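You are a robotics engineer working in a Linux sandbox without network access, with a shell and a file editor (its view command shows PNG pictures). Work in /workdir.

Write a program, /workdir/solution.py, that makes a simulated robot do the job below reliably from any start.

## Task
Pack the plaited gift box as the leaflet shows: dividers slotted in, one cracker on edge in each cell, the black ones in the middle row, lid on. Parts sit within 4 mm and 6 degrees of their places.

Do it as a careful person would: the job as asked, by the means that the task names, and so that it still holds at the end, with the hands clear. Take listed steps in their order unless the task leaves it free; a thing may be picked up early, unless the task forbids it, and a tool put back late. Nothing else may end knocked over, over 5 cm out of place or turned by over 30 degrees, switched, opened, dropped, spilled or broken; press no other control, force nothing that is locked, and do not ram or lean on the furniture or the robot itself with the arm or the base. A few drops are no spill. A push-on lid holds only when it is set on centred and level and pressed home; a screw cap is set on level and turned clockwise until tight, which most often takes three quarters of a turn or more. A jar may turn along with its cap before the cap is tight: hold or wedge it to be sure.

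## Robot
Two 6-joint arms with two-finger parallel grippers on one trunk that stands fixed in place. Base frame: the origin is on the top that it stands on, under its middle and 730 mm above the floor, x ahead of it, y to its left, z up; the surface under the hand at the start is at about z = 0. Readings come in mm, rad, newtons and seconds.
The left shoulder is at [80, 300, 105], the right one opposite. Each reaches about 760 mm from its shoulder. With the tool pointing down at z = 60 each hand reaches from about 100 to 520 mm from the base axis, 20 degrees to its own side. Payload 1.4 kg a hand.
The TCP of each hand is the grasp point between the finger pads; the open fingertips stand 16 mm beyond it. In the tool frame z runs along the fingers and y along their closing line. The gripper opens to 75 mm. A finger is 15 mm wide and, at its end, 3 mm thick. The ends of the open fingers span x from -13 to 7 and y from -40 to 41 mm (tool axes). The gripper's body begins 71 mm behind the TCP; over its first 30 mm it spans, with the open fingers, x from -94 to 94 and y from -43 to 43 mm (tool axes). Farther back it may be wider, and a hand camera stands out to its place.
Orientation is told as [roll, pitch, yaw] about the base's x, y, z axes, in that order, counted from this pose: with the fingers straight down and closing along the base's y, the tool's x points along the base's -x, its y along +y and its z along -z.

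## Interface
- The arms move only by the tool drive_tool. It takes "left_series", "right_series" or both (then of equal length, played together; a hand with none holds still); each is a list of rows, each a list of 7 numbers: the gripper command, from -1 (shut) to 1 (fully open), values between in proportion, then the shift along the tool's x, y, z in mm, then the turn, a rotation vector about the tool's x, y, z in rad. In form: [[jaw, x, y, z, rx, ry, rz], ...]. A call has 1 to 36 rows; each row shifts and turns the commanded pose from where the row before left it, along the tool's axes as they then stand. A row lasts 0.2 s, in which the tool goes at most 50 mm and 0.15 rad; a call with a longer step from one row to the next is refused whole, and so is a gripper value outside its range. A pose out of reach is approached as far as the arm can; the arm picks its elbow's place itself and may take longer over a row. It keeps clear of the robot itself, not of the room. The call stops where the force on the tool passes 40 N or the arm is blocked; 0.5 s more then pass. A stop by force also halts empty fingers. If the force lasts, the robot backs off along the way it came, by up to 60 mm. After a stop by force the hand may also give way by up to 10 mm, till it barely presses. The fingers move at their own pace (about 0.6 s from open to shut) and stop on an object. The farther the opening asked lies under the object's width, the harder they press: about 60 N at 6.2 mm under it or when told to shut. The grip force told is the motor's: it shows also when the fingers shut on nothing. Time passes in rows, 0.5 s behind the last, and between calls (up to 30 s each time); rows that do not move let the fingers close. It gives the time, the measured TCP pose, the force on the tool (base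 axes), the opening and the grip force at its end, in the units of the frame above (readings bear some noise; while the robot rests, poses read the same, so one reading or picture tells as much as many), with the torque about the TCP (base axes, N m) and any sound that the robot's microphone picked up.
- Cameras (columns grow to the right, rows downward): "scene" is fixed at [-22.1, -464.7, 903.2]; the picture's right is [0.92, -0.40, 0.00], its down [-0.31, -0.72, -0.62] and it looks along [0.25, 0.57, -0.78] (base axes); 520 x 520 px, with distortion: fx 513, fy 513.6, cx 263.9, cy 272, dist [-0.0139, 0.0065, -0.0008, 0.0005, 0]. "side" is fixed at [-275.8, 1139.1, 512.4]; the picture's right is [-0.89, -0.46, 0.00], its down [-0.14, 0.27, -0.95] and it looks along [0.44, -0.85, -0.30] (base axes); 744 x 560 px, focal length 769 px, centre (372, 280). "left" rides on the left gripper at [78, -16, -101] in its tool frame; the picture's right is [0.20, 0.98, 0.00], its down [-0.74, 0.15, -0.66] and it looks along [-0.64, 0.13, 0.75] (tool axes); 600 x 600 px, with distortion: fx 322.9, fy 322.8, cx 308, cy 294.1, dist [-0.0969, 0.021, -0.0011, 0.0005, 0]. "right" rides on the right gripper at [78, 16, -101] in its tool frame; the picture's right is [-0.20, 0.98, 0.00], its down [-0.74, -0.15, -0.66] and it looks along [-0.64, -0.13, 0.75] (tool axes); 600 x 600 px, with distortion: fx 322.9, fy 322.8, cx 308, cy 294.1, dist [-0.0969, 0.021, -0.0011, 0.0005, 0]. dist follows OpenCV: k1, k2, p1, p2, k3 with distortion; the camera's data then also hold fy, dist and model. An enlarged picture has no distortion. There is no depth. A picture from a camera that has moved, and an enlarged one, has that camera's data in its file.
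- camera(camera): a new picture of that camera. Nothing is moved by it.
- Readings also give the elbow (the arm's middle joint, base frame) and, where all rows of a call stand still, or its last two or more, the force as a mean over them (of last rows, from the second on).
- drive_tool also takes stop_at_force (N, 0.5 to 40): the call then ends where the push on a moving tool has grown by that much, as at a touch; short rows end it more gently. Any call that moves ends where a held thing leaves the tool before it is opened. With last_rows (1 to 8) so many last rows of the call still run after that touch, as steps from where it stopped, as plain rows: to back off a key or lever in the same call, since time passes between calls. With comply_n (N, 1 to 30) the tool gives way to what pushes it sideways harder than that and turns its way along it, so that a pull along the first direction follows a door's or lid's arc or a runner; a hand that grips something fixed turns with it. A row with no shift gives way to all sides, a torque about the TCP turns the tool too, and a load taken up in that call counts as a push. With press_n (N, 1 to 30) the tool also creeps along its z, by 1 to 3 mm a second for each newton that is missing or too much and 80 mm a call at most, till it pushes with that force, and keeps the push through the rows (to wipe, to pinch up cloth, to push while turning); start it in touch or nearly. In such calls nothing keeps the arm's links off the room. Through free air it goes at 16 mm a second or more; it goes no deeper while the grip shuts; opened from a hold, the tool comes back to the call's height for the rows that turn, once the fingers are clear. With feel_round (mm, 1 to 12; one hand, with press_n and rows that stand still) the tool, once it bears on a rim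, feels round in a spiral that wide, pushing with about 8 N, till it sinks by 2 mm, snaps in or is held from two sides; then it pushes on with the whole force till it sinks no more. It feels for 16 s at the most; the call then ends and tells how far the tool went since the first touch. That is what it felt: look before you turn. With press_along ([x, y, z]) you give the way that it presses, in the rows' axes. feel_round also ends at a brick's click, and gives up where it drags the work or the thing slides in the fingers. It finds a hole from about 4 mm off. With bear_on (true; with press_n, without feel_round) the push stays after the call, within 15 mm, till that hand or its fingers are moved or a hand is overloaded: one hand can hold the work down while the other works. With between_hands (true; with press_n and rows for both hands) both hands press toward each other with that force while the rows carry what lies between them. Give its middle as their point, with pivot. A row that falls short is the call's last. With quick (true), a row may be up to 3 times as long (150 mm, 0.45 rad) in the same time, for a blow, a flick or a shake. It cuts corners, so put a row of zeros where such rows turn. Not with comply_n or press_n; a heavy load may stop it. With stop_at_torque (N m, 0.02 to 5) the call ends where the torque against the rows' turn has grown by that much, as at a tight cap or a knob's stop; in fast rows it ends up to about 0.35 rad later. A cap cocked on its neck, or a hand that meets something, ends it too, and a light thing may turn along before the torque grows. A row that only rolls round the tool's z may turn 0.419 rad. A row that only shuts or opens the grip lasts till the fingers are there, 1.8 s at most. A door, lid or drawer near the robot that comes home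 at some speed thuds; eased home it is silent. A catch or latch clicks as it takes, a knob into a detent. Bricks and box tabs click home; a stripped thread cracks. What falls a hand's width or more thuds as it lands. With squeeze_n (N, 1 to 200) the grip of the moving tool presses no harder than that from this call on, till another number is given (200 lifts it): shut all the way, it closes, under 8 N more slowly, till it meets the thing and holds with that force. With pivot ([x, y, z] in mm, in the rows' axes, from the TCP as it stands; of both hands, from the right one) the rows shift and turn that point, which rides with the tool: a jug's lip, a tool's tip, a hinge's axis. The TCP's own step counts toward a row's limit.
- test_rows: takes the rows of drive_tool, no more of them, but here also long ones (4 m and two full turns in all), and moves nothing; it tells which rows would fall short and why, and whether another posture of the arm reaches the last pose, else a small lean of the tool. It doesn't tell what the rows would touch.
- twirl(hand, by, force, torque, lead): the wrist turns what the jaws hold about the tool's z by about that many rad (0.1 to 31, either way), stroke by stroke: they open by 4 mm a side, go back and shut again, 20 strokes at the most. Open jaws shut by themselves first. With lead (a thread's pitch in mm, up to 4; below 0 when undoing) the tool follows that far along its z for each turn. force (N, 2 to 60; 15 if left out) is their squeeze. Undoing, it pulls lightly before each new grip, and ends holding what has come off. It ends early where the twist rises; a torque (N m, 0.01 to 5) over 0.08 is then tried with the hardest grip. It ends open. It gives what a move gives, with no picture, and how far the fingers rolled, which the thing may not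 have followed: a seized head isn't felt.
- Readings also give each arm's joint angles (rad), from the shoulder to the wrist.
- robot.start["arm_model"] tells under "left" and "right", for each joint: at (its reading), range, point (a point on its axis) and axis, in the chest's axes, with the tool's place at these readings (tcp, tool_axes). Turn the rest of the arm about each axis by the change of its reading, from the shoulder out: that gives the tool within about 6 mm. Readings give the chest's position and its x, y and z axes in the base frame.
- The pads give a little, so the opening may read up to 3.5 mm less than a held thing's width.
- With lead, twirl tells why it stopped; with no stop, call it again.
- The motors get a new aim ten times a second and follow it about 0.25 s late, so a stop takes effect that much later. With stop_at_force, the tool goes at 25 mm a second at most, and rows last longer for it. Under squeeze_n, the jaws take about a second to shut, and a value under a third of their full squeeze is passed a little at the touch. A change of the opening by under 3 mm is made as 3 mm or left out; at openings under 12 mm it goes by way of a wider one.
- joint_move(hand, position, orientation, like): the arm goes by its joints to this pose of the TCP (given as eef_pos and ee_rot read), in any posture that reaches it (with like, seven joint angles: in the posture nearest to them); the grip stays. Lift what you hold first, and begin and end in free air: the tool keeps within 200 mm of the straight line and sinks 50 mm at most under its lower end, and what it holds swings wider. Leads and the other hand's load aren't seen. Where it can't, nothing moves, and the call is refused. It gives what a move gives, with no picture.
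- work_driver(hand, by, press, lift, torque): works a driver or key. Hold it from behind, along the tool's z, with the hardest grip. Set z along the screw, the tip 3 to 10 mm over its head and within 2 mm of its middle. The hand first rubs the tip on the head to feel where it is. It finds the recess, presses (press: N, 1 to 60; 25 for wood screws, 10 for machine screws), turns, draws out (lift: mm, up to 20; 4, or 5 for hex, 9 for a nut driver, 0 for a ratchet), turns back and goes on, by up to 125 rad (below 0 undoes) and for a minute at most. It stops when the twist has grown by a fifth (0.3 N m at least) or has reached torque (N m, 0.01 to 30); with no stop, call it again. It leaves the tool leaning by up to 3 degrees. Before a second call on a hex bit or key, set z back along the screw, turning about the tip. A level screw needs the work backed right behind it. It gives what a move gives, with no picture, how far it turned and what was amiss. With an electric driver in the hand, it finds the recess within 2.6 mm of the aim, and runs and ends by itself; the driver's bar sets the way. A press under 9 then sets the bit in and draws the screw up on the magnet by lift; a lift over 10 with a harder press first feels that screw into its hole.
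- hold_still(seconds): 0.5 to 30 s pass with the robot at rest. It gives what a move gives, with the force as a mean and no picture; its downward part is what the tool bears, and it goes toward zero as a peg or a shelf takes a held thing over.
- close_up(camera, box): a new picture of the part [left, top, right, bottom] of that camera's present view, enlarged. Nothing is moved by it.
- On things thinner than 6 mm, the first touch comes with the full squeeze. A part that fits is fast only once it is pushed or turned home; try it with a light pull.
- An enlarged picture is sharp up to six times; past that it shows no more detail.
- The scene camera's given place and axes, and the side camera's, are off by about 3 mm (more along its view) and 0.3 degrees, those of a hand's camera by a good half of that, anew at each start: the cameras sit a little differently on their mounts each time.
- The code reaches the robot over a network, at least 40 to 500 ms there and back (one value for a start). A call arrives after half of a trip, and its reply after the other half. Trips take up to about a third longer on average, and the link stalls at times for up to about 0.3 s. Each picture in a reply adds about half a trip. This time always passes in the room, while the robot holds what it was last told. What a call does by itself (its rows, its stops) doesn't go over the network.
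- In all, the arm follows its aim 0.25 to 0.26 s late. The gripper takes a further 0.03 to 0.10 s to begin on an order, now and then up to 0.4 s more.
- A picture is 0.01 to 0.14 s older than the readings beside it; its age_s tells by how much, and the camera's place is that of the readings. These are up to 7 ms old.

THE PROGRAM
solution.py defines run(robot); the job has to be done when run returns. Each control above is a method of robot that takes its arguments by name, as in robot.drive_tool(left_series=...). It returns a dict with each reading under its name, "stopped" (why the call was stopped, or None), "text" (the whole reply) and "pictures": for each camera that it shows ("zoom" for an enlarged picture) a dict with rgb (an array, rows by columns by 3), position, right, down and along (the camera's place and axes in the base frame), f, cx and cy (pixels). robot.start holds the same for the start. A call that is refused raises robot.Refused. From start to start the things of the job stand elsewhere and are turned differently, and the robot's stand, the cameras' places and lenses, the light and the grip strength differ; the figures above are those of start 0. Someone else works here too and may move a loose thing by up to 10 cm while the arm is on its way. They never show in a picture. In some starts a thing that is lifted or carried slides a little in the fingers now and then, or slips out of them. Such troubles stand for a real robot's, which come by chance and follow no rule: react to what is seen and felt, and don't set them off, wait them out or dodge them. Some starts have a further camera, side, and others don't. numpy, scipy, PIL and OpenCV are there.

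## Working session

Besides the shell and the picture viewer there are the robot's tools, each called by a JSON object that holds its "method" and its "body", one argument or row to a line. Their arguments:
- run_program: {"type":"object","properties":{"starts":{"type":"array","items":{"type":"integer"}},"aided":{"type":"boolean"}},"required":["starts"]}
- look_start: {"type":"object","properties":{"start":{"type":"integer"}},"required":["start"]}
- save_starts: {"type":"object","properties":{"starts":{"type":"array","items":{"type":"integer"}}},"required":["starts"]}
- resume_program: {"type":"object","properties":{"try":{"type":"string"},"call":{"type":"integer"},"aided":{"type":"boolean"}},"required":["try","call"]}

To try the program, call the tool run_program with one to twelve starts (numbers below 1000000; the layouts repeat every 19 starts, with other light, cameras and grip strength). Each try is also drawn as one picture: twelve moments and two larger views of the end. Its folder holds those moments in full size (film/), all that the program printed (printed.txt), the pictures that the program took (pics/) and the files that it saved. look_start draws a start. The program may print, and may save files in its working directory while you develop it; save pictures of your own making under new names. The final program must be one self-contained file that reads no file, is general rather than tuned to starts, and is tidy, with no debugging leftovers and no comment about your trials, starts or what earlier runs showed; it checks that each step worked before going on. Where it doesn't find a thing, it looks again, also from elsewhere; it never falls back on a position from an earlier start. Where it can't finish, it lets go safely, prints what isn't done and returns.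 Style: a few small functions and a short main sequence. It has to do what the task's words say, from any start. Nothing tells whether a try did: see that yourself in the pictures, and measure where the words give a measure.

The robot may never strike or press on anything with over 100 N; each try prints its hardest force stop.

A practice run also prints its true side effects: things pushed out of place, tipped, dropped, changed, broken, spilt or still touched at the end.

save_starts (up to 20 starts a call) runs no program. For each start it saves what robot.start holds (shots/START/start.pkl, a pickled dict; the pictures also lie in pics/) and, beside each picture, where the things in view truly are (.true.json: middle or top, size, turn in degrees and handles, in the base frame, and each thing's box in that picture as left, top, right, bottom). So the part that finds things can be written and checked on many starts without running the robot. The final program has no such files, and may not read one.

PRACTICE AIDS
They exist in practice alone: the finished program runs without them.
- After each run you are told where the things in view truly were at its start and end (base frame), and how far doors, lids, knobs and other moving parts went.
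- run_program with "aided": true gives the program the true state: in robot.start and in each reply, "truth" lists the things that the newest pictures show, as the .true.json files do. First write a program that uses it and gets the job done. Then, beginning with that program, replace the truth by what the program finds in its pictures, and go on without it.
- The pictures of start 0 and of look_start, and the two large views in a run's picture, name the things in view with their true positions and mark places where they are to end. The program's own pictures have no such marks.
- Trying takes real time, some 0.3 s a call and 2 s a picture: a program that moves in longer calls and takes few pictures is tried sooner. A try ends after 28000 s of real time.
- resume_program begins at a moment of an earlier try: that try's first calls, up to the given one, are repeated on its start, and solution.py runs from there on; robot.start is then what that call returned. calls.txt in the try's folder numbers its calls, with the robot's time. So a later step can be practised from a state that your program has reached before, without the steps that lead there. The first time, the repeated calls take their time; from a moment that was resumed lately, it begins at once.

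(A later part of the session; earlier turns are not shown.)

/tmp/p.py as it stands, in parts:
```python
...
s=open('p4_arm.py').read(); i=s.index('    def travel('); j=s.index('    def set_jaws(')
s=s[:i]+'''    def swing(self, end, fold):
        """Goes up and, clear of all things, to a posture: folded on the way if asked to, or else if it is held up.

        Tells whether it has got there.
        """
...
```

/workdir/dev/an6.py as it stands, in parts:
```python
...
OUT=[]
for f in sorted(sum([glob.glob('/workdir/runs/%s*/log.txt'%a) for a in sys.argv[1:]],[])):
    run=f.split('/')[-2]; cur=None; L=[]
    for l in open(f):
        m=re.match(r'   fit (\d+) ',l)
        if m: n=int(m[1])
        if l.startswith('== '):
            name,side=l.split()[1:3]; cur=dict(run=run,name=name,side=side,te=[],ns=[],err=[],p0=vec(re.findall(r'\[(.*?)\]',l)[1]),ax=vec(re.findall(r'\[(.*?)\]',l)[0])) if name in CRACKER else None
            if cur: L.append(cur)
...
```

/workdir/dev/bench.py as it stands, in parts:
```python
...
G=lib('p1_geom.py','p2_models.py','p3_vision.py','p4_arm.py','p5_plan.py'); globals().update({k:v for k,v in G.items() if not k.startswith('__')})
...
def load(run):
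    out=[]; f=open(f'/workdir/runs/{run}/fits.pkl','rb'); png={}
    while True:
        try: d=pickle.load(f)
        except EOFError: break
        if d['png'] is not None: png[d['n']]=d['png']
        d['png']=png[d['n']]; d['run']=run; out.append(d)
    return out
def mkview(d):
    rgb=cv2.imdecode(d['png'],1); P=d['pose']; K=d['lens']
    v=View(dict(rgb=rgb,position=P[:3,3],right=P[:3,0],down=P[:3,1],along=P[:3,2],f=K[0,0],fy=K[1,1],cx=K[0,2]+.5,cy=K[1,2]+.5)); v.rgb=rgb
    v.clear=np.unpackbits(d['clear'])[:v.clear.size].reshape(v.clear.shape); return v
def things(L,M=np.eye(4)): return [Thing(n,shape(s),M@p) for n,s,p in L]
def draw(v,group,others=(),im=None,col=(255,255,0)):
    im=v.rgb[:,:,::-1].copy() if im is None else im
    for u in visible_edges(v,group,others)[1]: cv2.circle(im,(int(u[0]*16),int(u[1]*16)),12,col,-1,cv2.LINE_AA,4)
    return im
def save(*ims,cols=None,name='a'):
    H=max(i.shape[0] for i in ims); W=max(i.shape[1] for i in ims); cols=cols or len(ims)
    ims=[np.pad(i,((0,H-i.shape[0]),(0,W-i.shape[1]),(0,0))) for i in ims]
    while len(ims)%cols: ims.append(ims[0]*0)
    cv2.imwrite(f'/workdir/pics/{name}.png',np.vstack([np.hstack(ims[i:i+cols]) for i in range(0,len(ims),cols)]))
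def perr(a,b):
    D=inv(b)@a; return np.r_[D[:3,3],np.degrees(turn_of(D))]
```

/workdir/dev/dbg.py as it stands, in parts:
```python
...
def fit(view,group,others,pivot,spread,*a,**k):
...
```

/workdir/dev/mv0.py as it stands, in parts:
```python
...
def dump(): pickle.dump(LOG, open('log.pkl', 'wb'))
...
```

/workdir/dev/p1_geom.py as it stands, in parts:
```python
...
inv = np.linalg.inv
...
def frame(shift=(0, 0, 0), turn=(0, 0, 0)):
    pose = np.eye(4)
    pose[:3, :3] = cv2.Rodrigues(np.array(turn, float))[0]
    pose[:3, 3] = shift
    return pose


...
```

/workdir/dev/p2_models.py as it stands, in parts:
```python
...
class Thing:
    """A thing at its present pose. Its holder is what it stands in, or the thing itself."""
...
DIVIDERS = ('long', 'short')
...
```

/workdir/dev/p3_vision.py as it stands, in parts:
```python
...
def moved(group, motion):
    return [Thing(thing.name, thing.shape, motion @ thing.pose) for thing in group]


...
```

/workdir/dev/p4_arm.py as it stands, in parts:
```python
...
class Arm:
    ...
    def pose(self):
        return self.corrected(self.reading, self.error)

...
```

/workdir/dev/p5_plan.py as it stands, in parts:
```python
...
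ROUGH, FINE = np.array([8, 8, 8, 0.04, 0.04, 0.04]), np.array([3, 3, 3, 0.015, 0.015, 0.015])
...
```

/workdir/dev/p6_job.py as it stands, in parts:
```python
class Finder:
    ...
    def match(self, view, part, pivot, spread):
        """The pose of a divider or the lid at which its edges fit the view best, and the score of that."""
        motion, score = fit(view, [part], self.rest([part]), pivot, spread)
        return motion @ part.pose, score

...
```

```bash
cd /workdir/dev; grep "^==\|^ERR\|AGAIN\|TROUBLE\|GRIP\|^      T \|AFTER" ../runs/060_start153/log.txt | awk '/^== black/{exit} {print}' | sed 's/  */ /g' | awk '/^ERR/{last=$0; if(!seen++)print; next} /AGAIN/{print last; print; next} /^==/{seen=0} {print}' | cut -c1-150 | head -120
```

```text
 T lid(448,-90,36)y-80 t0 long(439,143,27)y-94 t0 long(477,141,27)y-94 t0 short(401,145,27)y-94 t0 black(176,124,38)y-53 t90 yellow(221,158,38)y-53 t9
== long left True [ 0.2 0. -1. ] 23 [454.9 180.3 5. ] [0. 0. 1.]
 T cooling(-69,188,17)y-53 t0 box(0,0,32)y-90 t0
GRIP [-0. 0.2 0.4 0.2 0.1 0.1] mount [-1. 1.8 0.8] 14
 T short(111,176,27)y-94 t0
ERR 77 [-0. -0.4 -0.3 0.6 0.5 0.4] true-est [ 0.9 0.1 -1.2] y0 t1
 T box(1,-1,32)y-90 t0
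 T long(18,-1,42)y-90 t1
 T long(19,-2,36)y-90 t1
 T long(18,-1,33)y-90 t1
 T long(19,-1,32)y-90 t0
AFTER 0.38 [ 0.1 0.4 0.1 -0.1 -0. 0.1] true-est [-0.1 0.1 0.4] y0 t0
== long left True [ 0.2 0. -1. ] 23 [492.8 177.8 5. ] [0. 0. 1.]
GRIP [-0. 0.2 -0.8 -0.3 0.1 -0.2] mount [-0.8 1.9 0.8] 30
ERR 77 [-1. -0.1 1.2 0.3 0.7 0.3] true-est [24.7 0.6 1.7] y0 t1
 T long(19,-2,32)y-90 t0
ERR 39 [ 0.5 0.8 8.3 0.6 -1. -0.2] true-est [23.9 -0. -0.2] y0 t1
AGAIN
ERR 39 [ 0.9 1.2 8.2 0.4 -0.9 -0.1] true-est [24.5 0.5 -0.1] y0 t1
AGAIN
ERR 39 [ 0.1 0.6 8.1 0.6 -0.8 0. ] true-est [24.2 0.1 0. ] y0 t1
AGAIN
ERR 39 [ 1. 0.2 7.9 0.5 -0.9 0. ] true-est [24.4 -0.5 0.2] y0 t1
AGAIN
ERR 39 [ 0.5 0.9 7.9 0.4 -1. -0. ] true-est [23.9 0.3 0.1] y0 t1
AGAIN
ERR 39 [ 0.2 0.1 8.1 -0.1 -0.7 -0.1] true-est [24.1 -0.1 0.1] y0 t1
AGAIN
ERR 39 [ 0.4 0.5 8.5 0.3 -0.5 -0.1] true-est [24.7 0.6 -0.2] y0 t1
AGAIN
ERR 39 [ 0. 1.2 7.8 0.6 -0.9 0.1] true-est [24.3 0. 0.3] y0 t1
AGAIN
ERR 39 [ 0.3 -0.1 8. 0.3 -0.5 -0. ] true-est [24.4 -0.2 0.3] y0 t1
AGAIN
ERR 39 [ 0.4 0.3 8. 0.6 -0.6 -0. ] true-est [24.4 0.4 0.3] y0 t1
AGAIN
TROUBLE long it does not go in
 T long(-156,-64,22)y-152 t1
== long left True [-0.2 0. -1. ] 23 [137.3 -94.1 -0.3] [0. 0. 1.]
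GRIP [-0.5 0.8 -1.8 -0.2 -0. 0.1] mount [-0.8 1.9 0.8] 56
ERR 77 [-0. -1.9 5.4 0.2 0.1 0.1] true-est [-1. -0.5 0.1] y0 t0
ERR 39 [-0.8 -1. 7.5 -0.6 0.6 -0. ] true-est [-0.5 0.3 0. ] y0 t1
AGAIN
 T long(-16,-2,43)y-90 t0
 T long(-17,-1,36)y-90 t0
 T long(-16,-2,32)y-90 t0
AFTER 0.55 [-0.3 -0.5 0.5 0.2 0. -0.1] true-est [-0.7 0. 0. ] y0 t0
== short left True [ 0.2 0. -1. ] 23 [417. 182.8 5. ] [0. 0. 1.]
GRIP [-0.8 0.3 -0.4 0.1 -0.6 0.1] mount [-0.8 1.9 0.7] 72
 T slotted(148,173,9)y-95 t0
ERR 76 [-1.9 -2.7 -1.4 -0.1 0.6 -0. ] true-est [ 8.7 -0.3 -1. ] y0 t4
ERR 46 [ 1. 1. 5.9 -0.1 -0.7 -0. ] true-est [ 8.2 -0.1 -1.5] y0 t3
AGAIN
ERR 46 [ 0.5 1. 5.8 -0.2 -0.5 0.2] true-est [ 8.7 -0.1 -1.4] y0 t3
AGAIN
ERR 46 [ 0.1 0.5 5.6 -0.3 -0.5 0.1] true-est [ 8.1 0.4 -1.1] y0 t3
AGAIN
ERR 46 [-0.2 -0.8 5.5 -0.5 -0.4 -0.1] true-est [ 8.3 -0.3 -1. ] y0 t3
AGAIN
ERR 46 [ 0.3 0.5 5.7 -0.2 -0.3 -0.2] true-est [ 8.8 -0. -1.2] y0 t3
AGAIN
ERR 46 [-0.7 -0.1 5.8 -0.4 -0.2 -0.1] true-est [ 8.8 -0.6 -1.3] y0 t3
AGAIN
ERR 46 [ 0.5 -0.3 5.6 -0.4 -0.1 0.2] true-est [ 8.5 -0.3 -1.1] y0 t3
AGAIN
ERR 46 [ 0.3 -0.6 5.5 -0.6 -0.4 -0.1] true-est [ 8.8 -0.1 -1. ] y0 t2
AGAIN
ERR 46 [ 0.9 0.1 5.2 -0.4 -0.4 -0. ] true-est [ 8.8 -0.2 -0.7] y0 t2
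AGAIN
ERR 46 [ 1.2 -0.5 5.1 -0.1 -0.6 0.1] true-est [ 8.5 -0.6 -0.7] y0 t2
AGAIN
TROUBLE short it does not go in
 T short(-130,-63,22)y0 t0
== short left True [-0.2 0. -1. ] 23 [165. -95.6 0. ] [-0. 0. 1.]
GRIP [ 2.1 0.5 -2.6 -0.4 0.3 -0.3] mount [-0.9 1.9 0.8] 104
ERR 76 [-1.8 -1.7 -2.3 -0.7 -1.4 0.3] true-est [ 0.3 0.4 -0.2] y0 t3
 T long(18,-2,32)y-90 t0
 T long(18,-1,32)y-90 t0 long(-17,-1,32)y-90 t0
 T short(0,0,43)y180 t1
 T short(1,-1,38)y180 t1
 T short(1,-1,32)y180 t0
AFTER 0.39 [-0. 0.6 0. 0.5 0. 0.2] true-est [ 0. -0.4 0.5] y0 t0
```

```bash
cd /workdir/dev; cat > an14.py <<'E'
from bench import *
import re,glob
np.set_printoptions(precision=1,suppress=True,linewidth=200,sign=' ',floatmode='fixed')
vec=lambda s:np.array(s.split(),float)
def recs(f):
    h=open(f,'rb')
    while True:
        try: yield pickle.load(h)
        except EOFError: return
OUT=[]
for f in sorted(sum([glob.glob('/workdir/runs/%s*/log.txt'%a) for a in sys.argv[1:]],[])):
    run=f.split('/')[-2]; cur=None; L=[]
    for l in open(f):
        m=re.match(r'   fit (\d+) ',l)
        if m: n=int(m[1])
        if l.startswith('== '):
            name,side=l.split()[1:3]; cur=dict(run=run,name=name,side=side,te=[],ns=[]) if name in DIVIDERS else None
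            if cur: L.append(cur)
        if cur is not None and l.startswith('OPEN') and 'true-est' in l and len(cur['ns'])<3: cur['te'].append(vec(re.findall(r'\[(.*?)\]',l)[0])); cur['ns'].append(n)
    L=[c for c in L if len(c['ns'])==3]; want={n for c in L for n in c['ns']}; V={}
    if not L or not os.path.exists(f.replace('log.txt','fits.pkl')): continue
    for d in recs(f.replace('log.txt','fits.pkl')):
        if d['n'] in want: V.setdefault(d['n'],[]).append(d)
    for c in L:
        if all(len(V[n])==2 for n in c['ns']):
            c['views']=[dict(V[n][1],png=V[n][0]['png']) for n in c['ns']]; OUT.append(c)
            if abs(c['te'][1]).max()>3: print(run,c['name'],c['te'][1],[round(v['sc'],2) for v in c['views']])
print(len(OUT)); pickle.dump(OUT,open('/tmp/div.pkl','wb'))
E
PYTHONPATH=.:$PYTHONPATH python3 an14.py 04 05 060 2>&1 | tail -30
```

```text
043_start112 long [ 2.3 -0.6 -4.0] [np.float64(0.46), np.float64(0.47), np.float64(0.52)]
056_start138 long [ 3.9 -0.3 -0.8] [np.float64(0.5), np.float64(0.44), np.float64(0.44)]
058_start141 short [ 4.5  1.4 -0.4] [np.float64(0.35), np.float64(0.34), np.float64(0.34)]
058_start142 long [-13.2  -0.3  -4.0] [np.float64(0.32), np.float64(0.22), np.float64(0.27)]
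058_start142 short [-1.0 -0.7  6.7] [np.float64(0.3), np.float64(0.34), np.float64(0.34)]
058_start143 long [-4.5 -0.4 -7.7] [np.float64(0.47), np.float64(0.51), np.float64(0.46)]
058_start143 short [-2.7  0.9  7.3] [np.float64(0.35), np.float64(0.34), np.float64(0.32)]
058_start144 long [-7.7  0.4 -0.2] [np.float64(0.37), np.float64(0.39), np.float64(0.35)]
058_start144 short [ 7.0  0.9  0.5] [np.float64(0.18), np.float64(0.12), np.float64(0.25)]
059_start148 long [-3.8  0.3 -4.1] [np.float64(0.4), np.float64(0.4), np.float64(0.39)]
059_start148 long [-2.6  0.7 -4.7] [np.float64(0.39), np.float64(0.39), np.float64(0.39)]
059_start148 long [-4.7 -0.2 -3.7] [np.float64(0.33), np.float64(0.35), np.float64(0.35)]
059_start148 long [-0.2 -0.2 -3.5] [np.float64(0.46), np.float64(0.47), np.float64(0.36)]
060_start153 long [ 26.2   0.1   2.1] [np.float64(0.52), np.float64(0.53), np.float64(0.54)]
060_start153 short [ 9.3 -0.7 -1.0] [np.float64(0.34), np.float64(0.29), np.float64(0.3)]
138
```

```bash
cd /workdir/dev; cat > /tmp/t.py <<'E'
from bench import *
D=pickle.load(open('/tmp/div.pkl','rb')); ims=[]
for c in D:
    if c['run'] in('060_start153',) and abs(c['te'][1]).max()>3 or (c['run'],c['name'])==('060_start154','long') and len(ims)<3:
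        d=c['views'][1]; v=mkview(d); G=things(d['group']); O=things(d['others']); im=draw(v,G,O); T=Thing(G[0].name,G[0].shape,G[0].pose@frame(c['te'][1])); ims.append(draw(v,[T],O,im,(0,0,255)))
save(*ims)
E
PYTHONPATH=.:$PYTHONPATH python3 /tmp/t.py
```

```text
(no output)
```

View /workdir/pics/a.png

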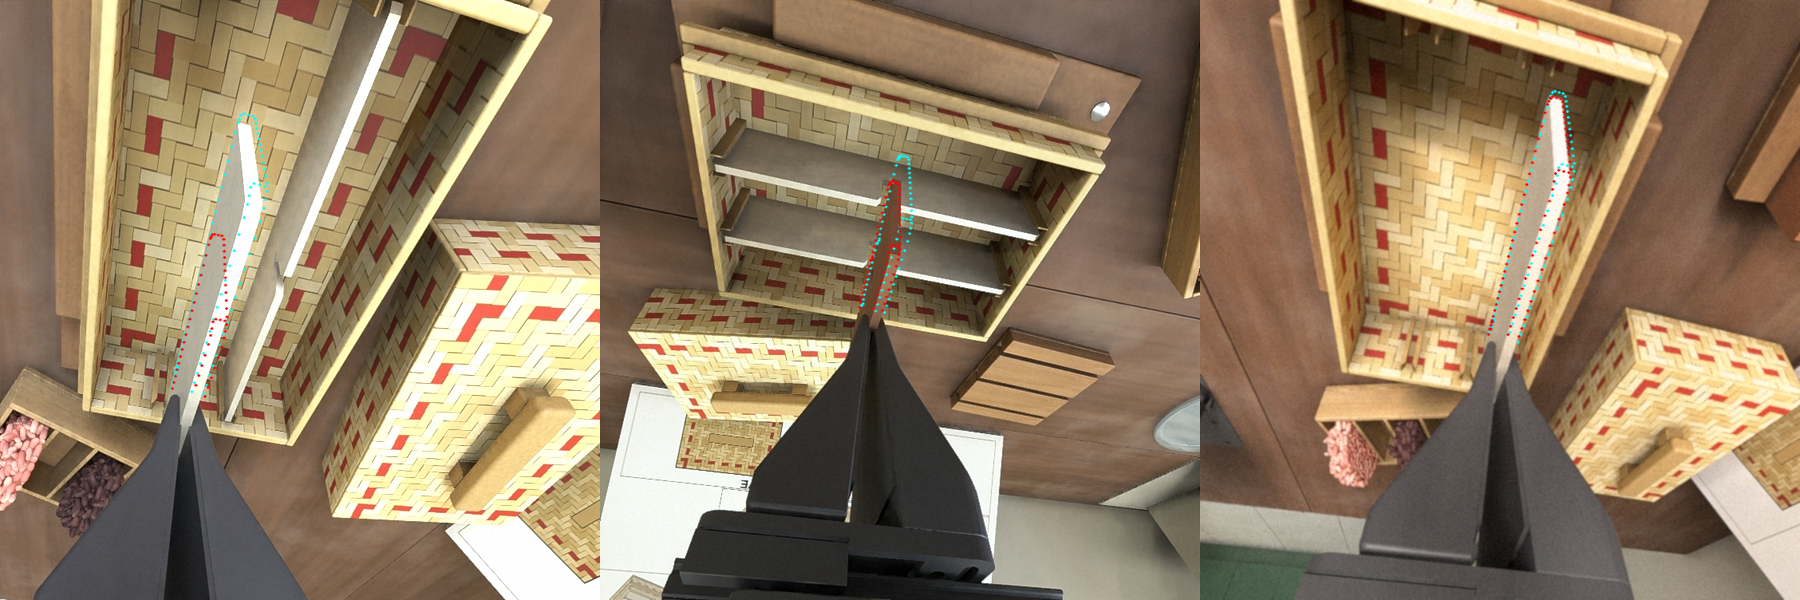

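```bash
cd /workdir/dev; awk '/^== long/{f++} f==2' ../runs/060_start153/log.txt | grep -v "fing " | awk '/GRIP/{g=1} g' | head -18 | cut -c1-140;  awk '/^== short/{f++} f==1' ../runs/060_start153/log.txt | grep -v "fing " | head -34 | cut -c1-140; cat > /tmp/t.py <<'E'
from bench import *
D=pickle.load(open('/tmp/div.pkl','rb')); ims=[]
c=[c for c in D if c['run']=='060_start153' and abs(c['te'][1]).max()>20][0]; n=c['ns'][0]
h=open('/workdir/runs/060_start153/fits.pkl','rb')
while True:
    d=pickle.load(h)
    if d['n']==n: break
pickle.dump(d,open('/tmp/alias.pkl','wb'))
v=mkview(d); G=things(d['group']); O=things(d['others']); ims.append(draw(v,G,O)); ims.append(draw(v,things(d['group'],d['M']),O))
B=d['M']@G[0].pose
for dx in(0,-23.7,23.7):
    G2=things(d['group'],B@frame((dx,0,0))@inv(G[0].pose)); M,s=fit(v,G2,O,frame(v.pose[:3,3]),FINE,tries=2); print(dx,s,perr(M@G2[0].pose,G[0].pose))
    if dx<0: ims.append(draw(v,moved(G2,M),O))
save(*ims)
E
PYTHONPATH=.:$PYTHONPATH python3 /tmp/t.py
```

```text
GRIP [-0.   0.2 -0.8 -0.3  0.1 -0.2] mount [-0.8  1.9  0.8] 30
  l t139 n1 sum [0. 0. 0.] at [495.4 189.1  48.7] F [0.3, -0.5, -0.6] op 2.0 53.5  
  l t140 n5 sum [ -8.2   0.7 -34. ] at [496.5 188.9  83.3] F [-1.1, 0.0, -0.6] op 2.0 54.3  
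  l t143 n11 sum [-219.6 -215.   -14.1] at [275.6 -20.1 137.8] F [1.1, -1.6, 0.5] op 2.0 54.2  
   fit 034 box            sc 0.30 n 1118 d [11.6 10.9  4.8] [-0.3  1.6 -0.1]
OPEN true-est [25.3  0.4  2. ] y0 t2
   fit 034 long           sc 0.52 n 93 d [ 1.7 -0.4  0.7] [-0.   0.4  0. ]
  l t146 n4 sum [10.6 12.   0.1] at [278.8 -19.2 130.1] F [-0.2, 0.0, -1.0] op 2.0 54.1  
   fit 035 box            sc 0.31 n 1255 d [ 0.7  0.6 -1. ] [-0.1 -0.1 -0. ]
OPEN true-est [26.2  0.1  2.1] y0 t1
   fit 035 long           sc 0.53 n 88 d [ 1.7 -0.5  0.7] [-0.   0.5 -0. ]
ERR 77 [-1.  -0.1  1.2  0.3  0.7  0.3] true-est [24.7  0.6  1.7] y0 t1
  l t148 n2 sum [1.6 0.5 8.2] at [277.8 -19.4 122.4] F [0.8, -0.8, 0.9] op 2.0 54.0  
   fit 036 box            sc 0.32 n 1243 d [-0.1  0.1 -0.2] [-0. -0.  0.]
OPEN true-est [26.1 -0.4  1.2] y0 t0
   fit 036 long           sc 0.54 n 88 d [ 1.7 -0.5  0.8] [-0.   0.5  0. ]
ERR 70 [-0.5 -0.7 -0.3 -0.2 -0.  -0. ] true-est [24.5  0.1  0.8] y0 t0
  l t150 n2 sum [0.9 0.6 5.7] at [278.9 -20.7 117.8] F [1.1, -2.4, 0.6] op 2.0 54.3  
== short left True [ 0.2  0.  -1. ] 23 [417.  182.8   5. ] [0. 0. 1.]
  l t464 n10 sum [190.4 137.7 -87.7] at [419.9 186.9 113.7] F [-0.3, -1.5, 0.1] op 12.9 0.0  
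  l t465 n1 sum [0. 0. 0.] at [420.6 186.8 113.6] F [0.9, -0.1, -0.1] op 23.0 0.1  
   fit 176 block          sc 0.41 n 585 d [ -4.  -14.1  -5.1] [-3.   0.1 -0.6]
  l t468 n3 sum [-11.8  -5.9  31.2] at [417.6 187.   88.8] F [2.3, -1.0, 1.7] op 23.0 0.0  
   fit 177 block          sc 0.34 n 576 d [-0.8 -3.3 -1.6] [-0.3  0.1 -0.3]
  l t469 n1 sum [-1.5  0.5 10. ] at [419.8 186.5  83.5] F [-0.2, 0.1, 0.4] op 23.0 0.1  
   fit 178 block          sc 0.32 n 542 d [-0.2 -1.3 -0.3] [ 0.1  0.1 -0.1]
  l t470 n1 sum [ 1.5 -0.9  9.5] at [419.5 185.5  75.3] F [0.3, 0.7, 1.3] op 23.0 0.1  
   fit 179 block          sc 0.32 n 535 d [ 0.  -1.2  0.1] [ 0.1  0.  -0.1]
   fit 179 short          sc 0.17 n 113 d [0.2 0.  0. ] [-0. -0.  0.]
  l t472 n1 sum [ 2.4 -1.2  8.8] at [417.6 186.6  66.8] F [-0.3, 0.1, 0.3] op 23.0 0.0  
   fit 180 block          sc 0.33 n 555 d [-0.5 -0.6  0.8] [ 0.3 -0.1 -0. ]
  l t474 n1 sum [1.7 1.2 6.8] at [419.3 184.7  58.9] F [0.6, 0.3, 1.2] op 23.0 0.0  
   fit 181 block          sc 0.30 n 521 d [-0.3 -0.9  0. ] [ 0.1 -0.1 -0.1]
  l t475 n1 sum [ 2.6 -0.8  5.3] at [419.2 185.5  53.9] F [0.4, -0.7, 1.4] op 23.0 0.2  
   fit 182 block          sc 0.29 n 519 d [-0.3 -0.3  0.5] [ 0.5 -0.   0.3]
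GRIP [-0.8  0.3 -0.4  0.1 -0.6  0.1] mount [-0.8  1.9  0.7] 72
  l t477 n1 sum [0. 0. 0.] at [419.  185.2  53.5] F [0.4, -0.3, 0.6] op 1.9 53.6  
  l t478 n5 sum [-10.3   0.2 -33.4] at [418.3 185.2  82.4] F [0.7, -0.8, -0.7] op 1.9 53.7  
  l t485 n27 sum [ -75.2 -218.8  -32.5] at [290.6 -30.5 147.4] F [-1.1, 3.0, -1.5] op 1.9 54.3  
      T slotted(148,173,9)y-95 t0
   fit 183 box            sc 0.42 n 1592 d [ 9.7 15.7  4.3] [2.  0.1 0.8]
OPEN true-est [ 9.6 -0.5 -1. ] y-1 t4
   fit 183 short          sc 0.34 n 74 d [ 0.7 -0.4  0.1] [-0.  -0.1 -0. ]
  l t488 n5 sum [-8.5 20.2  9.9] at [291.  -32.4 131.6] F [0.5, -1.2, 0.8] op 1.9 53.8  
   fit 184 box            sc 0.46 n 1574 d [ 1.1  0.5 -1.6] [ 0.1 -0.3  0.3]
OPEN true-est [ 9.3 -0.7 -1. ] y0 t4
   fit 184 short          sc 0.29 n 74 d [ 0.5 -0.4 -0.1] [-0.  -0.1 -0. ]
ERR 76 [-1.9 -2.7 -1.4 -0.1  0.6 -0. ] true-est [ 8.7 -0.3 -1. ] y0 t4
  l t490 n2 sum [-0.4  2.9  5.6] at [290.8 -30.5 126.6] F [1.4, -1.4, 0.4] op 1.9 53.6  
   fit 185 box            sc 0.43 n 1574 d [0.1 0.3 0.2] [-0.  0. -0.]
OPEN true-est [ 9.   0.  -0.7] y0 t4
   fit 185 short          sc 0.30 n 74 d [ 0.5 -0.4 -0.1] [-0.  -0.1 -0. ]
0 0.2979685960835534 [-9.69  4.88  4.54 -1.74 -0.36 -0.17]
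-23.7 0.5198307231195884 [-33.32   5.     4.24  -1.66  -0.4   -0.12]
23.7 0.24233502820885064 [13.92  4.78  4.76 -1.76 -0.31 -0.19]
```

View /workdir/pics/a.png

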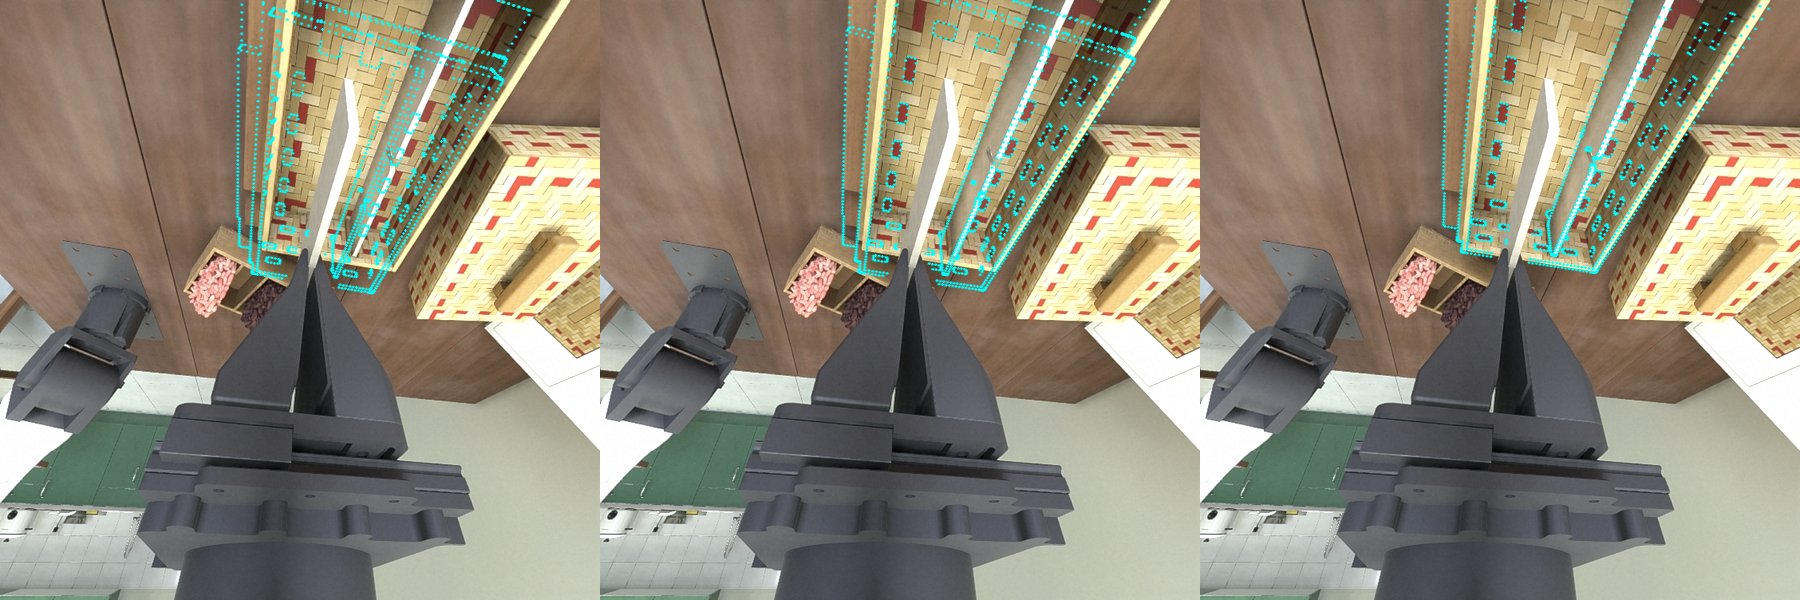

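```bash
cd /workdir/dev; head -24 ../runs/060_start153/log.txt | cut -c1-220 | grep -v "fing "; cd ..; python3 - <<'E'
import cv2,numpy as np
R='runs/060_start153/'
a=cv2.imread(R+'v001.jpg'); print(a.shape)
ims=[cv2.resize(a[150:650,400:900],(600,600))]+[cv2.imread(R+'v%03d.jpg'%n) for n in (2,4,176,179,182)]
cv2.imwrite('pics/a.png',np.vstack([np.hstack(ims[:3]),np.hstack(ims[3:])]))
E
```

```text
      T lid(448,-90,36)y-80 t0 long(439,143,27)y-94 t0 long(477,141,27)y-94 t0 short(401,145,27)y-94 t0 black(176,124,38)y-53 t90 yellow(221,158,38)y-53 t90 pink(266,191,38)y-53 t90 pink(190,-185,38)y-116 t90 black(240,-

  l t12 n53 sum [-139.7  875.1  134.6] at [-410.9  730.5  192.4] F [2.6, -2.9, -1.5] op 75.0 0.1  
  r t24 n53 sum [-141.1 -875.7  138.2] at [-411.8 -731.   194.9] F [2.4, 3.0, -1.4] op 75.0 0.2  
  scan 1 block [(0.27, 176.0, 192.0, 28), (0.27, 234.0, 223.0, 20), (0.23, 350.0, 484.0, -2)]
  scan 1 stand [(0.52, 226.0, 155.0, -54), (0.52, 226.0, 155.0, -53), (0.52, 226.0, 155.0, -54)]
  scan 1 stand [(0.49, 245.0, -213.0, -116), (0.3, 181.0, 121.0, -54), (0.3, 181.0, 121.0, -53)]
  scan 1 stand [(0.43, 245.0, -213.0, -116), (0.42, 245.0, -213.0, -116), (0.29, 270.0, 187.0, 127)]
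  scan 1 box [(0.49, 294.0, -31.0, -90), (0.45, 294.0, -31.0, 90), (0.28, 294.0, -8.0, -90)]
  scan 1 lid [(0.64, 452.0, -92.0, -80), (0.39, 453.0, -92.0, 100), (0.35, 454.0, -104.0, 100)]
  scan 2 block [(0.52, 455.0, 180.0, -94), (0.28, 312.0, 627.0, 102), (0.27, 218.0, 606.0, -52)]
[('stand', array([226. , 154.9]), -54), ('black', array([180.9, 121.7]), -54), ('yellow', array([226. , 154.9]), -54), ('pink', array([271. , 188.1]), -54), ('stand', array([ 245., -213.]), -116), ('black', array([ 245.,
== long left True [ 0.2  0.  -1. ] 23 [454.9 180.3   5. ] [0. 0. 1.]
  l t74 n59 sum [ 128.5 -977.9 -172. ] at [453.8 194.2  99.4] F [-0.2, 0.2, 0.8] op 75.0 0.1  
  l t76 n1 sum [0. 0. 0.] at [453.9 194.9  99.9] F [0.7, 0.5, -0.2] op 23.0 0.0  
      T cooling(-69,188,17)y-53 t0 box(0,0,32)y-90 t0
   fit 003 block          sc 0.57 n 545 d [-18.8 -28.3   0.3] [-3.   0.2  1.8]
  l t78 n4 sum [-32.4 -11.6  22.1] at [456.4 193.5  78.9] F [1.0, -0.4, 0.0] op 23.0 0.1  
   fit 004 block          sc 0.60 n 645 d [-2.9 -4.7  3.2] [ 0.7 -0.7 -0.1]
  l t80 n1 sum [-4.7 -0.9  3.4] at [456.9 190.3  74.7] F [1.1, -0.5, -0.3] op 23.0 0.0  
(1040, 1040, 3)Traceback (most recent call last):
  File "<stdin>", line 5, in <module>
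    return _nx.concatenate(arrs, 1, dtype=dtype, casting=casting)
           ~~~~~~~~~~~~~~~^^^^^^^^^^^^^^^^^^^^^^^^^^^^^^^^^^^^^^^
ValueError: all the input array dimensions except for the concatenation axis must match exactly, but along dimension 0, the array at index 0 has size 600 and the array at index 1 has size 1120
```

View /workdir/pics/a.png

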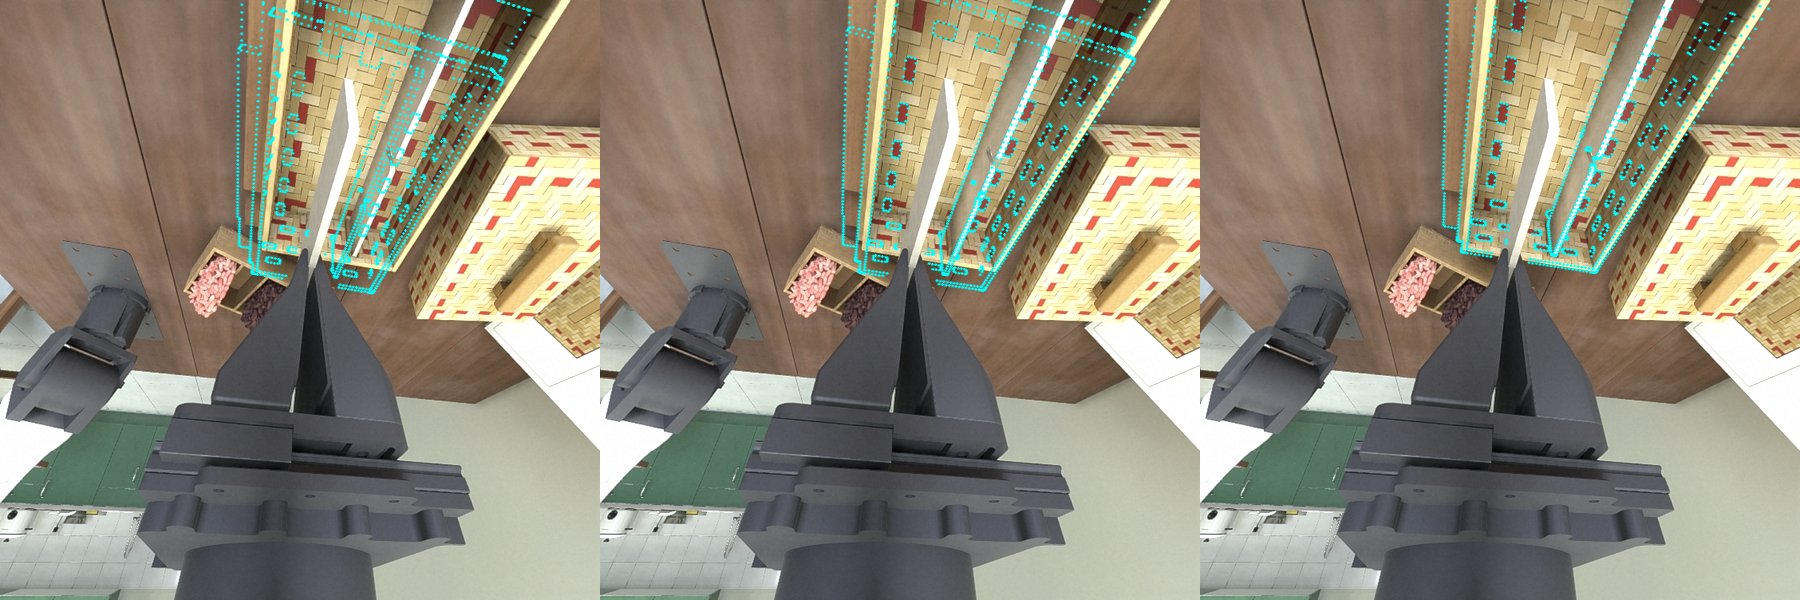

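```bash
cd /workdir; python3 - <<'E'
import cv2,numpy as np
R='runs/060_start153/'
a=cv2.imread(R+'v001.jpg')
ims=[cv2.resize(a[200:600,400:800],(600,600))]+[cv2.imread(R+'v%03d.jpg'%n) for n in (179,182)]
cv2.imwrite('pics/a.png',np.hstack(ims))
E
grep -c "scan 2" runs/0[456]*/log.txt | grep -v ":0"; grep "scan 1 block" runs/0[56]*/log.txt | sed 's/.*start//; s/.log.txt.*block \[(/ /; s/,.*//' | sort -k2 -n | head -12 | tr '\n' ';'
```

```text
runs/059_start147/log.txt:1
runs/060_start153/log.txt:1
runs/060_start156/log.txt:1
runs/060_start162/log.txt:3
153 0.27;156 0.29;147 0.61;162 0.62;135 0.63;151 0.63;137 0.67;138 0.67;136 0.68;134 0.69;124 0.7;128 0.71;
```

View /workdir/pics/a.png

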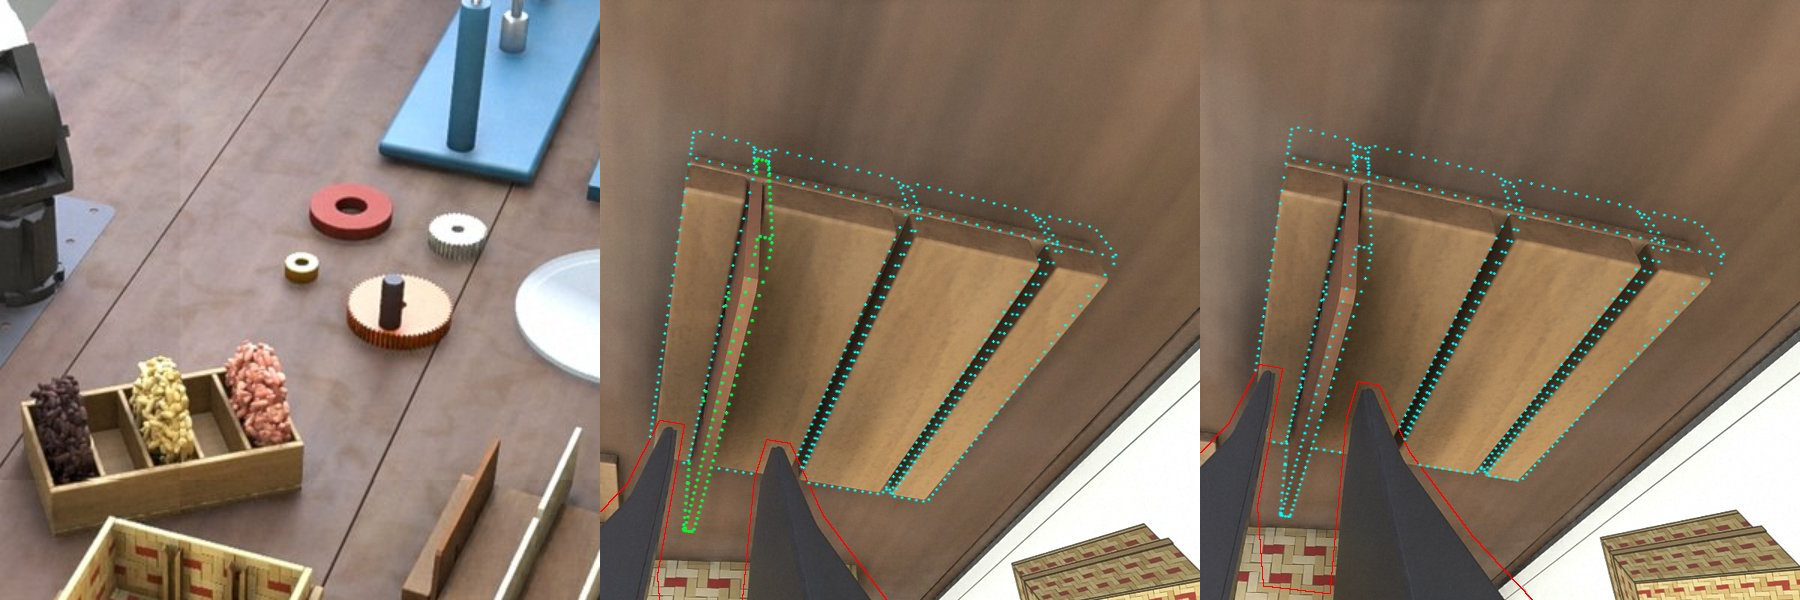

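```bash
cd /workdir; grep -h "scan " runs/060_start156/log.txt runs/060_start162/log.txt runs/059_start147/log.txt | cut -c1-120; ls runs/060_start153/pics | head -8; ls runs/060_start153/pics | wc -l; cat runs/060_start153/pics/$(ls runs/060_start153/pics | grep json | head -1); cat dev/layouts.py | cut -c1-200 | head -20; cat dev/sv.py | head -30
```

```text
  scan 1 block [(0.29, 227.0, 259.0, -13), (0.27, 223.0, 262.0, -8), (0.26, 145.0, 244.0, 32)]
  scan 1 stand [(0.4, 198.0, 212.0, -103), (0.32, 198.0, 212.0, 77), (0.31, 199.0, 209.0, -108)]
  scan 1 stand [(0.52, 300.0, -205.0, -71), (0.52, 300.0, -205.0, -71), (0.51, 300.0, -205.0, -71)]
  scan 1 stand [(0.43, 299.0, -205.0, -71), (0.3, 247.0, -223.0, 108), (0.27, 143.0, 224.0, -103)]
  scan 1 box [(0.46, 287.0, 26.0, -90), (0.42, 287.0, 26.0, 90), (0.24, 465.0, -187.0, -91)]
  scan 1 lid [(0.6, 466.0, -184.0, -91), (0.33, 466.0, -184.0, 89), (0.24, 439.0, -211.0, -1)]
  scan 2 block [(0.53, 449.0, 170.0, -76), (0.52, 447.0, 166.0, -76), (0.5, 446.0, 164.0, -77)]
  scan 1 block [(0.62, 452.0, 123.0, -80), (0.61, 451.0, 124.0, -80), (0.26, 332.0, 352.0, -123)]
  scan 1 stand [(0.31, 272.0, -233.0, -119), (0.29, 270.0, -235.0, -122), (0.27, 271.0, -234.0, 59)]
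  scan 1 stand [(0.55, 223.0, -205.0, -119), (0.34, 223.0, -202.0, -110), (0.27, 215.0, -218.0, -133)]
  scan 1 stand [(0.42, 223.0, -206.0, -119), (0.36, 174.0, -178.0, 60), (0.35, 174.0, -177.0, 60)]
  scan 1 box [(0.55, 285.0, -23.0, -90), (0.55, 285.0, -23.0, -90), (0.53, 285.0, -23.0, 90)]
  scan 1 lid [(0.52, 441.0, -209.0, -95), (0.52, 440.0, -208.0, -95), (0.4, 441.0, -209.0, 85)]
  scan 2 stand [(0.58, 182.0, 181.0, -58), (0.58, 183.0, 181.0, -58), (0.49, 182.0, 181.0, 122)]
  scan 2 stand [(0.36, 135.0, 152.0, -59), (0.36, 135.0, 152.0, -59), (0.3, 229.0, 211.0, 123)]
  scan 2 stand [(0.33, 229.0, 211.0, 123), (0.33, 135.0, 152.0, -59), (0.33, 135.0, 152.0, -58)]
  scan 1 block [(0.61, 467.0, 166.0, -79), (0.29, 320.0, -34.0, -1), (0.28, 226.0, 287.0, 7)]
  scan 1 stand [(0.55, 223.0, 234.0, -89), (0.54, 223.0, 234.0, -90), (0.54, 223.0, 234.0, -90)]
  scan 1 stand [(0.6, 247.0, -181.0, -67), (0.6, 247.0, -181.0, -67), (0.34, 168.0, 233.0, -90)]
  scan 1 stand [(0.5, 247.0, -181.0, -67), (0.5, 247.0, -181.0, -67), (0.34, 280.0, 233.0, 89)]
  scan 1 box [(0.62, 294.0, 16.0, -90), (0.57, 294.0, 16.0, 90), (0.32, 438.0, -189.0, -76)]
  scan 1 lid [(0.72, 439.0, -195.0, -76), (0.46, 439.0, -195.0, 105), (0.26, 430.0, -199.0, -84)]
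  scan 215 box [(0.62, 294.0, 16.0, -90), (0.59, 294.0, 16.0, 90), (0.28, 296.0, 13.0, -95)]
  scan 467 box [(0.63, 293.0, 16.0, -90), (0.54, 293.0, 16.0, 90), (0.24, 241.0, -159.0, 112)]
000_left.json
000_left.png
000_right.json
000_right.png
000_scene.json
000_scene.png
000_side.json
000_side.png
1074
{"position": [322.9, 282.7, 222.9], "right": [-0.2033, 0.9791, -0.0003], "down": [0.7478, 0.1555, 0.6455], "along": [0.6321, 0.1311, -0.7638], "f": 322.9, "cx": 308.0, "cy": 294.1, "fy": 322.8, "dist": [-0.0969, 0.021, -0.0011, 0.0005, 0], "model": "radial", "age_s": 0.029}import json,glob,re,numpy as np
BY={0:70,1:-30,8:-30,10:-30,11:-30,16:-30,18:-30,4:20,14:20,17:20,6:-380,15:-380}
def layout(s):
    """name -> (x,y,yaw) of box, lid, block, left stand, right stand"""
    s%=19; T={}
    for f in glob.glob(f'/workdir/shots/{s}/pics/*.true.json'):
        for t in json.load(open(f))['things']: T[(t['name'],tuple(t['centre']))]=t
    T=list(T.values()); g=lambda n:sorted([(*t['centre'][:2],t['yaw']) for t in T if t['name']==n])
    by=BY.get(s,-80)
    return dict(box=(240 if s in(16,18) else 290,by,-90),lid=g('plaited lid')[0],block=g('long cream divider')[0],
                standL=[c for c in g('yellow fried cracker') if c[1]>by][0],standR=[c for c in g('black fried cracker') if c[1]<by][0])
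if __name__=='__main__':
    for s in range(19): print(s,layout(s))
from bench import *
from layouts import layout
import glob
E=np.eye(4)
def stand(*c): return [Thing('stand',STAND,E)]+[Thing(k,CRACKER[k],frame((0,y,38.5))) for k,y in zip(c,(-56,0,56))]
GR=dict(box=[Thing('box',BOX,E)],lid=[Thing('lid',LID,E)],block=[Thing('block',BLOCK,E)]+[Thing('d',s,frame((0,y,5))) for s,y in((SHORT,-38),(LONG,0),(LONG,38))],
 standL=stand('black','yellow','pink'),standR=stand('pink','black','yellow'),standX=stand('black','pink','yellow'))
STARTS=sorted(int(p[-4:]) for p in glob.glob('/workdir/runs/008_start*'))
def scene(s):
    d=pickle.load(open(f'/workdir/runs/008_start{s}/log.pkl','rb')); P=d['P']
    p=dict(P[0],rgb=np.vstack([np.hstack([P[0]['rgb'],P[1]['rgb']]),np.hstack([P[2]['rgb'],P[3]['rgb']])])); v=View(p); v.rgb=p['rgb']; v.hide(d['solids']); return v
def true(s,n): x,y,a=layout(s)[n]; return moved(GR[n],upright((x,y,0),np.radians(a)))
if __name__=='__main__':
    ims=[]
    for s in STARTS:
        v=scene(s); im=v.rgb[:,:,::-1].copy(); o=[]
        for n in layout(s):
            g=true(s,n); M,sc=fit(v,g,[],g[0].pose,np.array([6,6,1,.004,.004,.03]),3); gg=moved(g,M); draw(v,gg,im=im); o.append('%s %.2f %.2f %s'%(n[-3:],sc,resemblance(v,gg)[0],(gg[0].pose-g[0].pose)[:3,3].round()))
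        print(s,*o); ims.append(cv2.resize(im,(500,500),interpolation=cv2.INTER_AREA))
    print([(p['f'],p['cx'],p['cy']) for p in pickle.load(open(f'/workdir/runs/008_start{s}/log.pkl','rb'))['P']])
    save(*ims,cols=4)
```

```bash
cd /workdir; ls runs/060_start153/pics | sed -n 9,20p | tr '\n' ' '; head -8 runs/060_start153/calls.txt | cut -c1-120; cat runs/060_start153/pics/$(ls runs/060_start153/pics | grep json | sed -n 5p); echo; for d in runs/0[3456]*_start*; do f=$(ls $d/pics 2>/dev/null | grep -c zoom); echo -n "${d#runs/}:$f "; done | fold -w 200 | tail -8
```

```text
007_zoom.json 007_zoom.png 008_zoom.json 008_zoom.png 009_zoom.json 009_zoom.png 010_zoom.json 010_zoom.png 012_zoom.json 012_zoom.png 014_zoom.json 014_zoom.png 1 7.9 s drive_tool
2 11.9 s drive_tool
3 19.8 s drive_tool
4 23.9 s drive_tool
5 24.1 s close_up
6 24.4 s close_up
7 24.6 s close_up
8 24.9 s close_up
{"position": [533.5, -599.8, 705.3], "right": [0.9339, 0.3575, 0.0], "down": [0.2405, -0.6284, -0.7398], "along": [-0.2645, 0.6909, -0.6728], "f": 1251.8, "cx": 527.6, "cy": 543.1, "age_s": 0.034}
030_start100:560 030_start101:512 030_start102:438 030_start103:530 030_start104:512 030_start105:206 030_start106:478 030_start107:696 030_start108:502 030_start109:172 030_start110:206 030_start111:
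390 031_start110:0 032_start110:0 033_start110:0 034_start110:0 035_start110:0 036_start110:0 037_start110:0 038_start110:0 039_start110:0 040_start110:178 040_start111:198 040_start112:192 040_start1
13:200 040_start114:210 040_start8:172 041_start112:0 042_start112:0 042_start114:0 043_start110:220 043_start111:500 043_start112:458 043_start8:174 044_start8:2 045_start8:2 046_start8:2 047_start11
0:0 048_start110:0 049_start110:0 050_start115:286 050_start117:298 050_start120:300 050_start123:326 051_start116:210 051_start118:212 051_start119:200 051_start121:210 052_start124:548 052_start125:
552 052_start126:546 052_start127:122 052_start128:504 053_start130:676 053_start137:522 053_start145:710 054_start137:0 055_start131:274 055_start133:318 055_start134:220 055_start135:220 056_start13
6:172 056_start138:214 056_start139:180 056_start140:220 057_start141:72 057_start142:56 057_start143:48 057_start144:74 058_start141:692 058_start142:720 058_start143:1124 058_start144:662 059_start1
46:690 059_start147:1118 059_start148:3902 059_start149:350 059_start150:1342 059_start151:920 060_start152:706 060_start153:1066 060_start154:710 060_start156:1078 060_start158:648 060_start160:762 0
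60_start162:582 060_start165:644 060_start167:624 060_start170:730 
```

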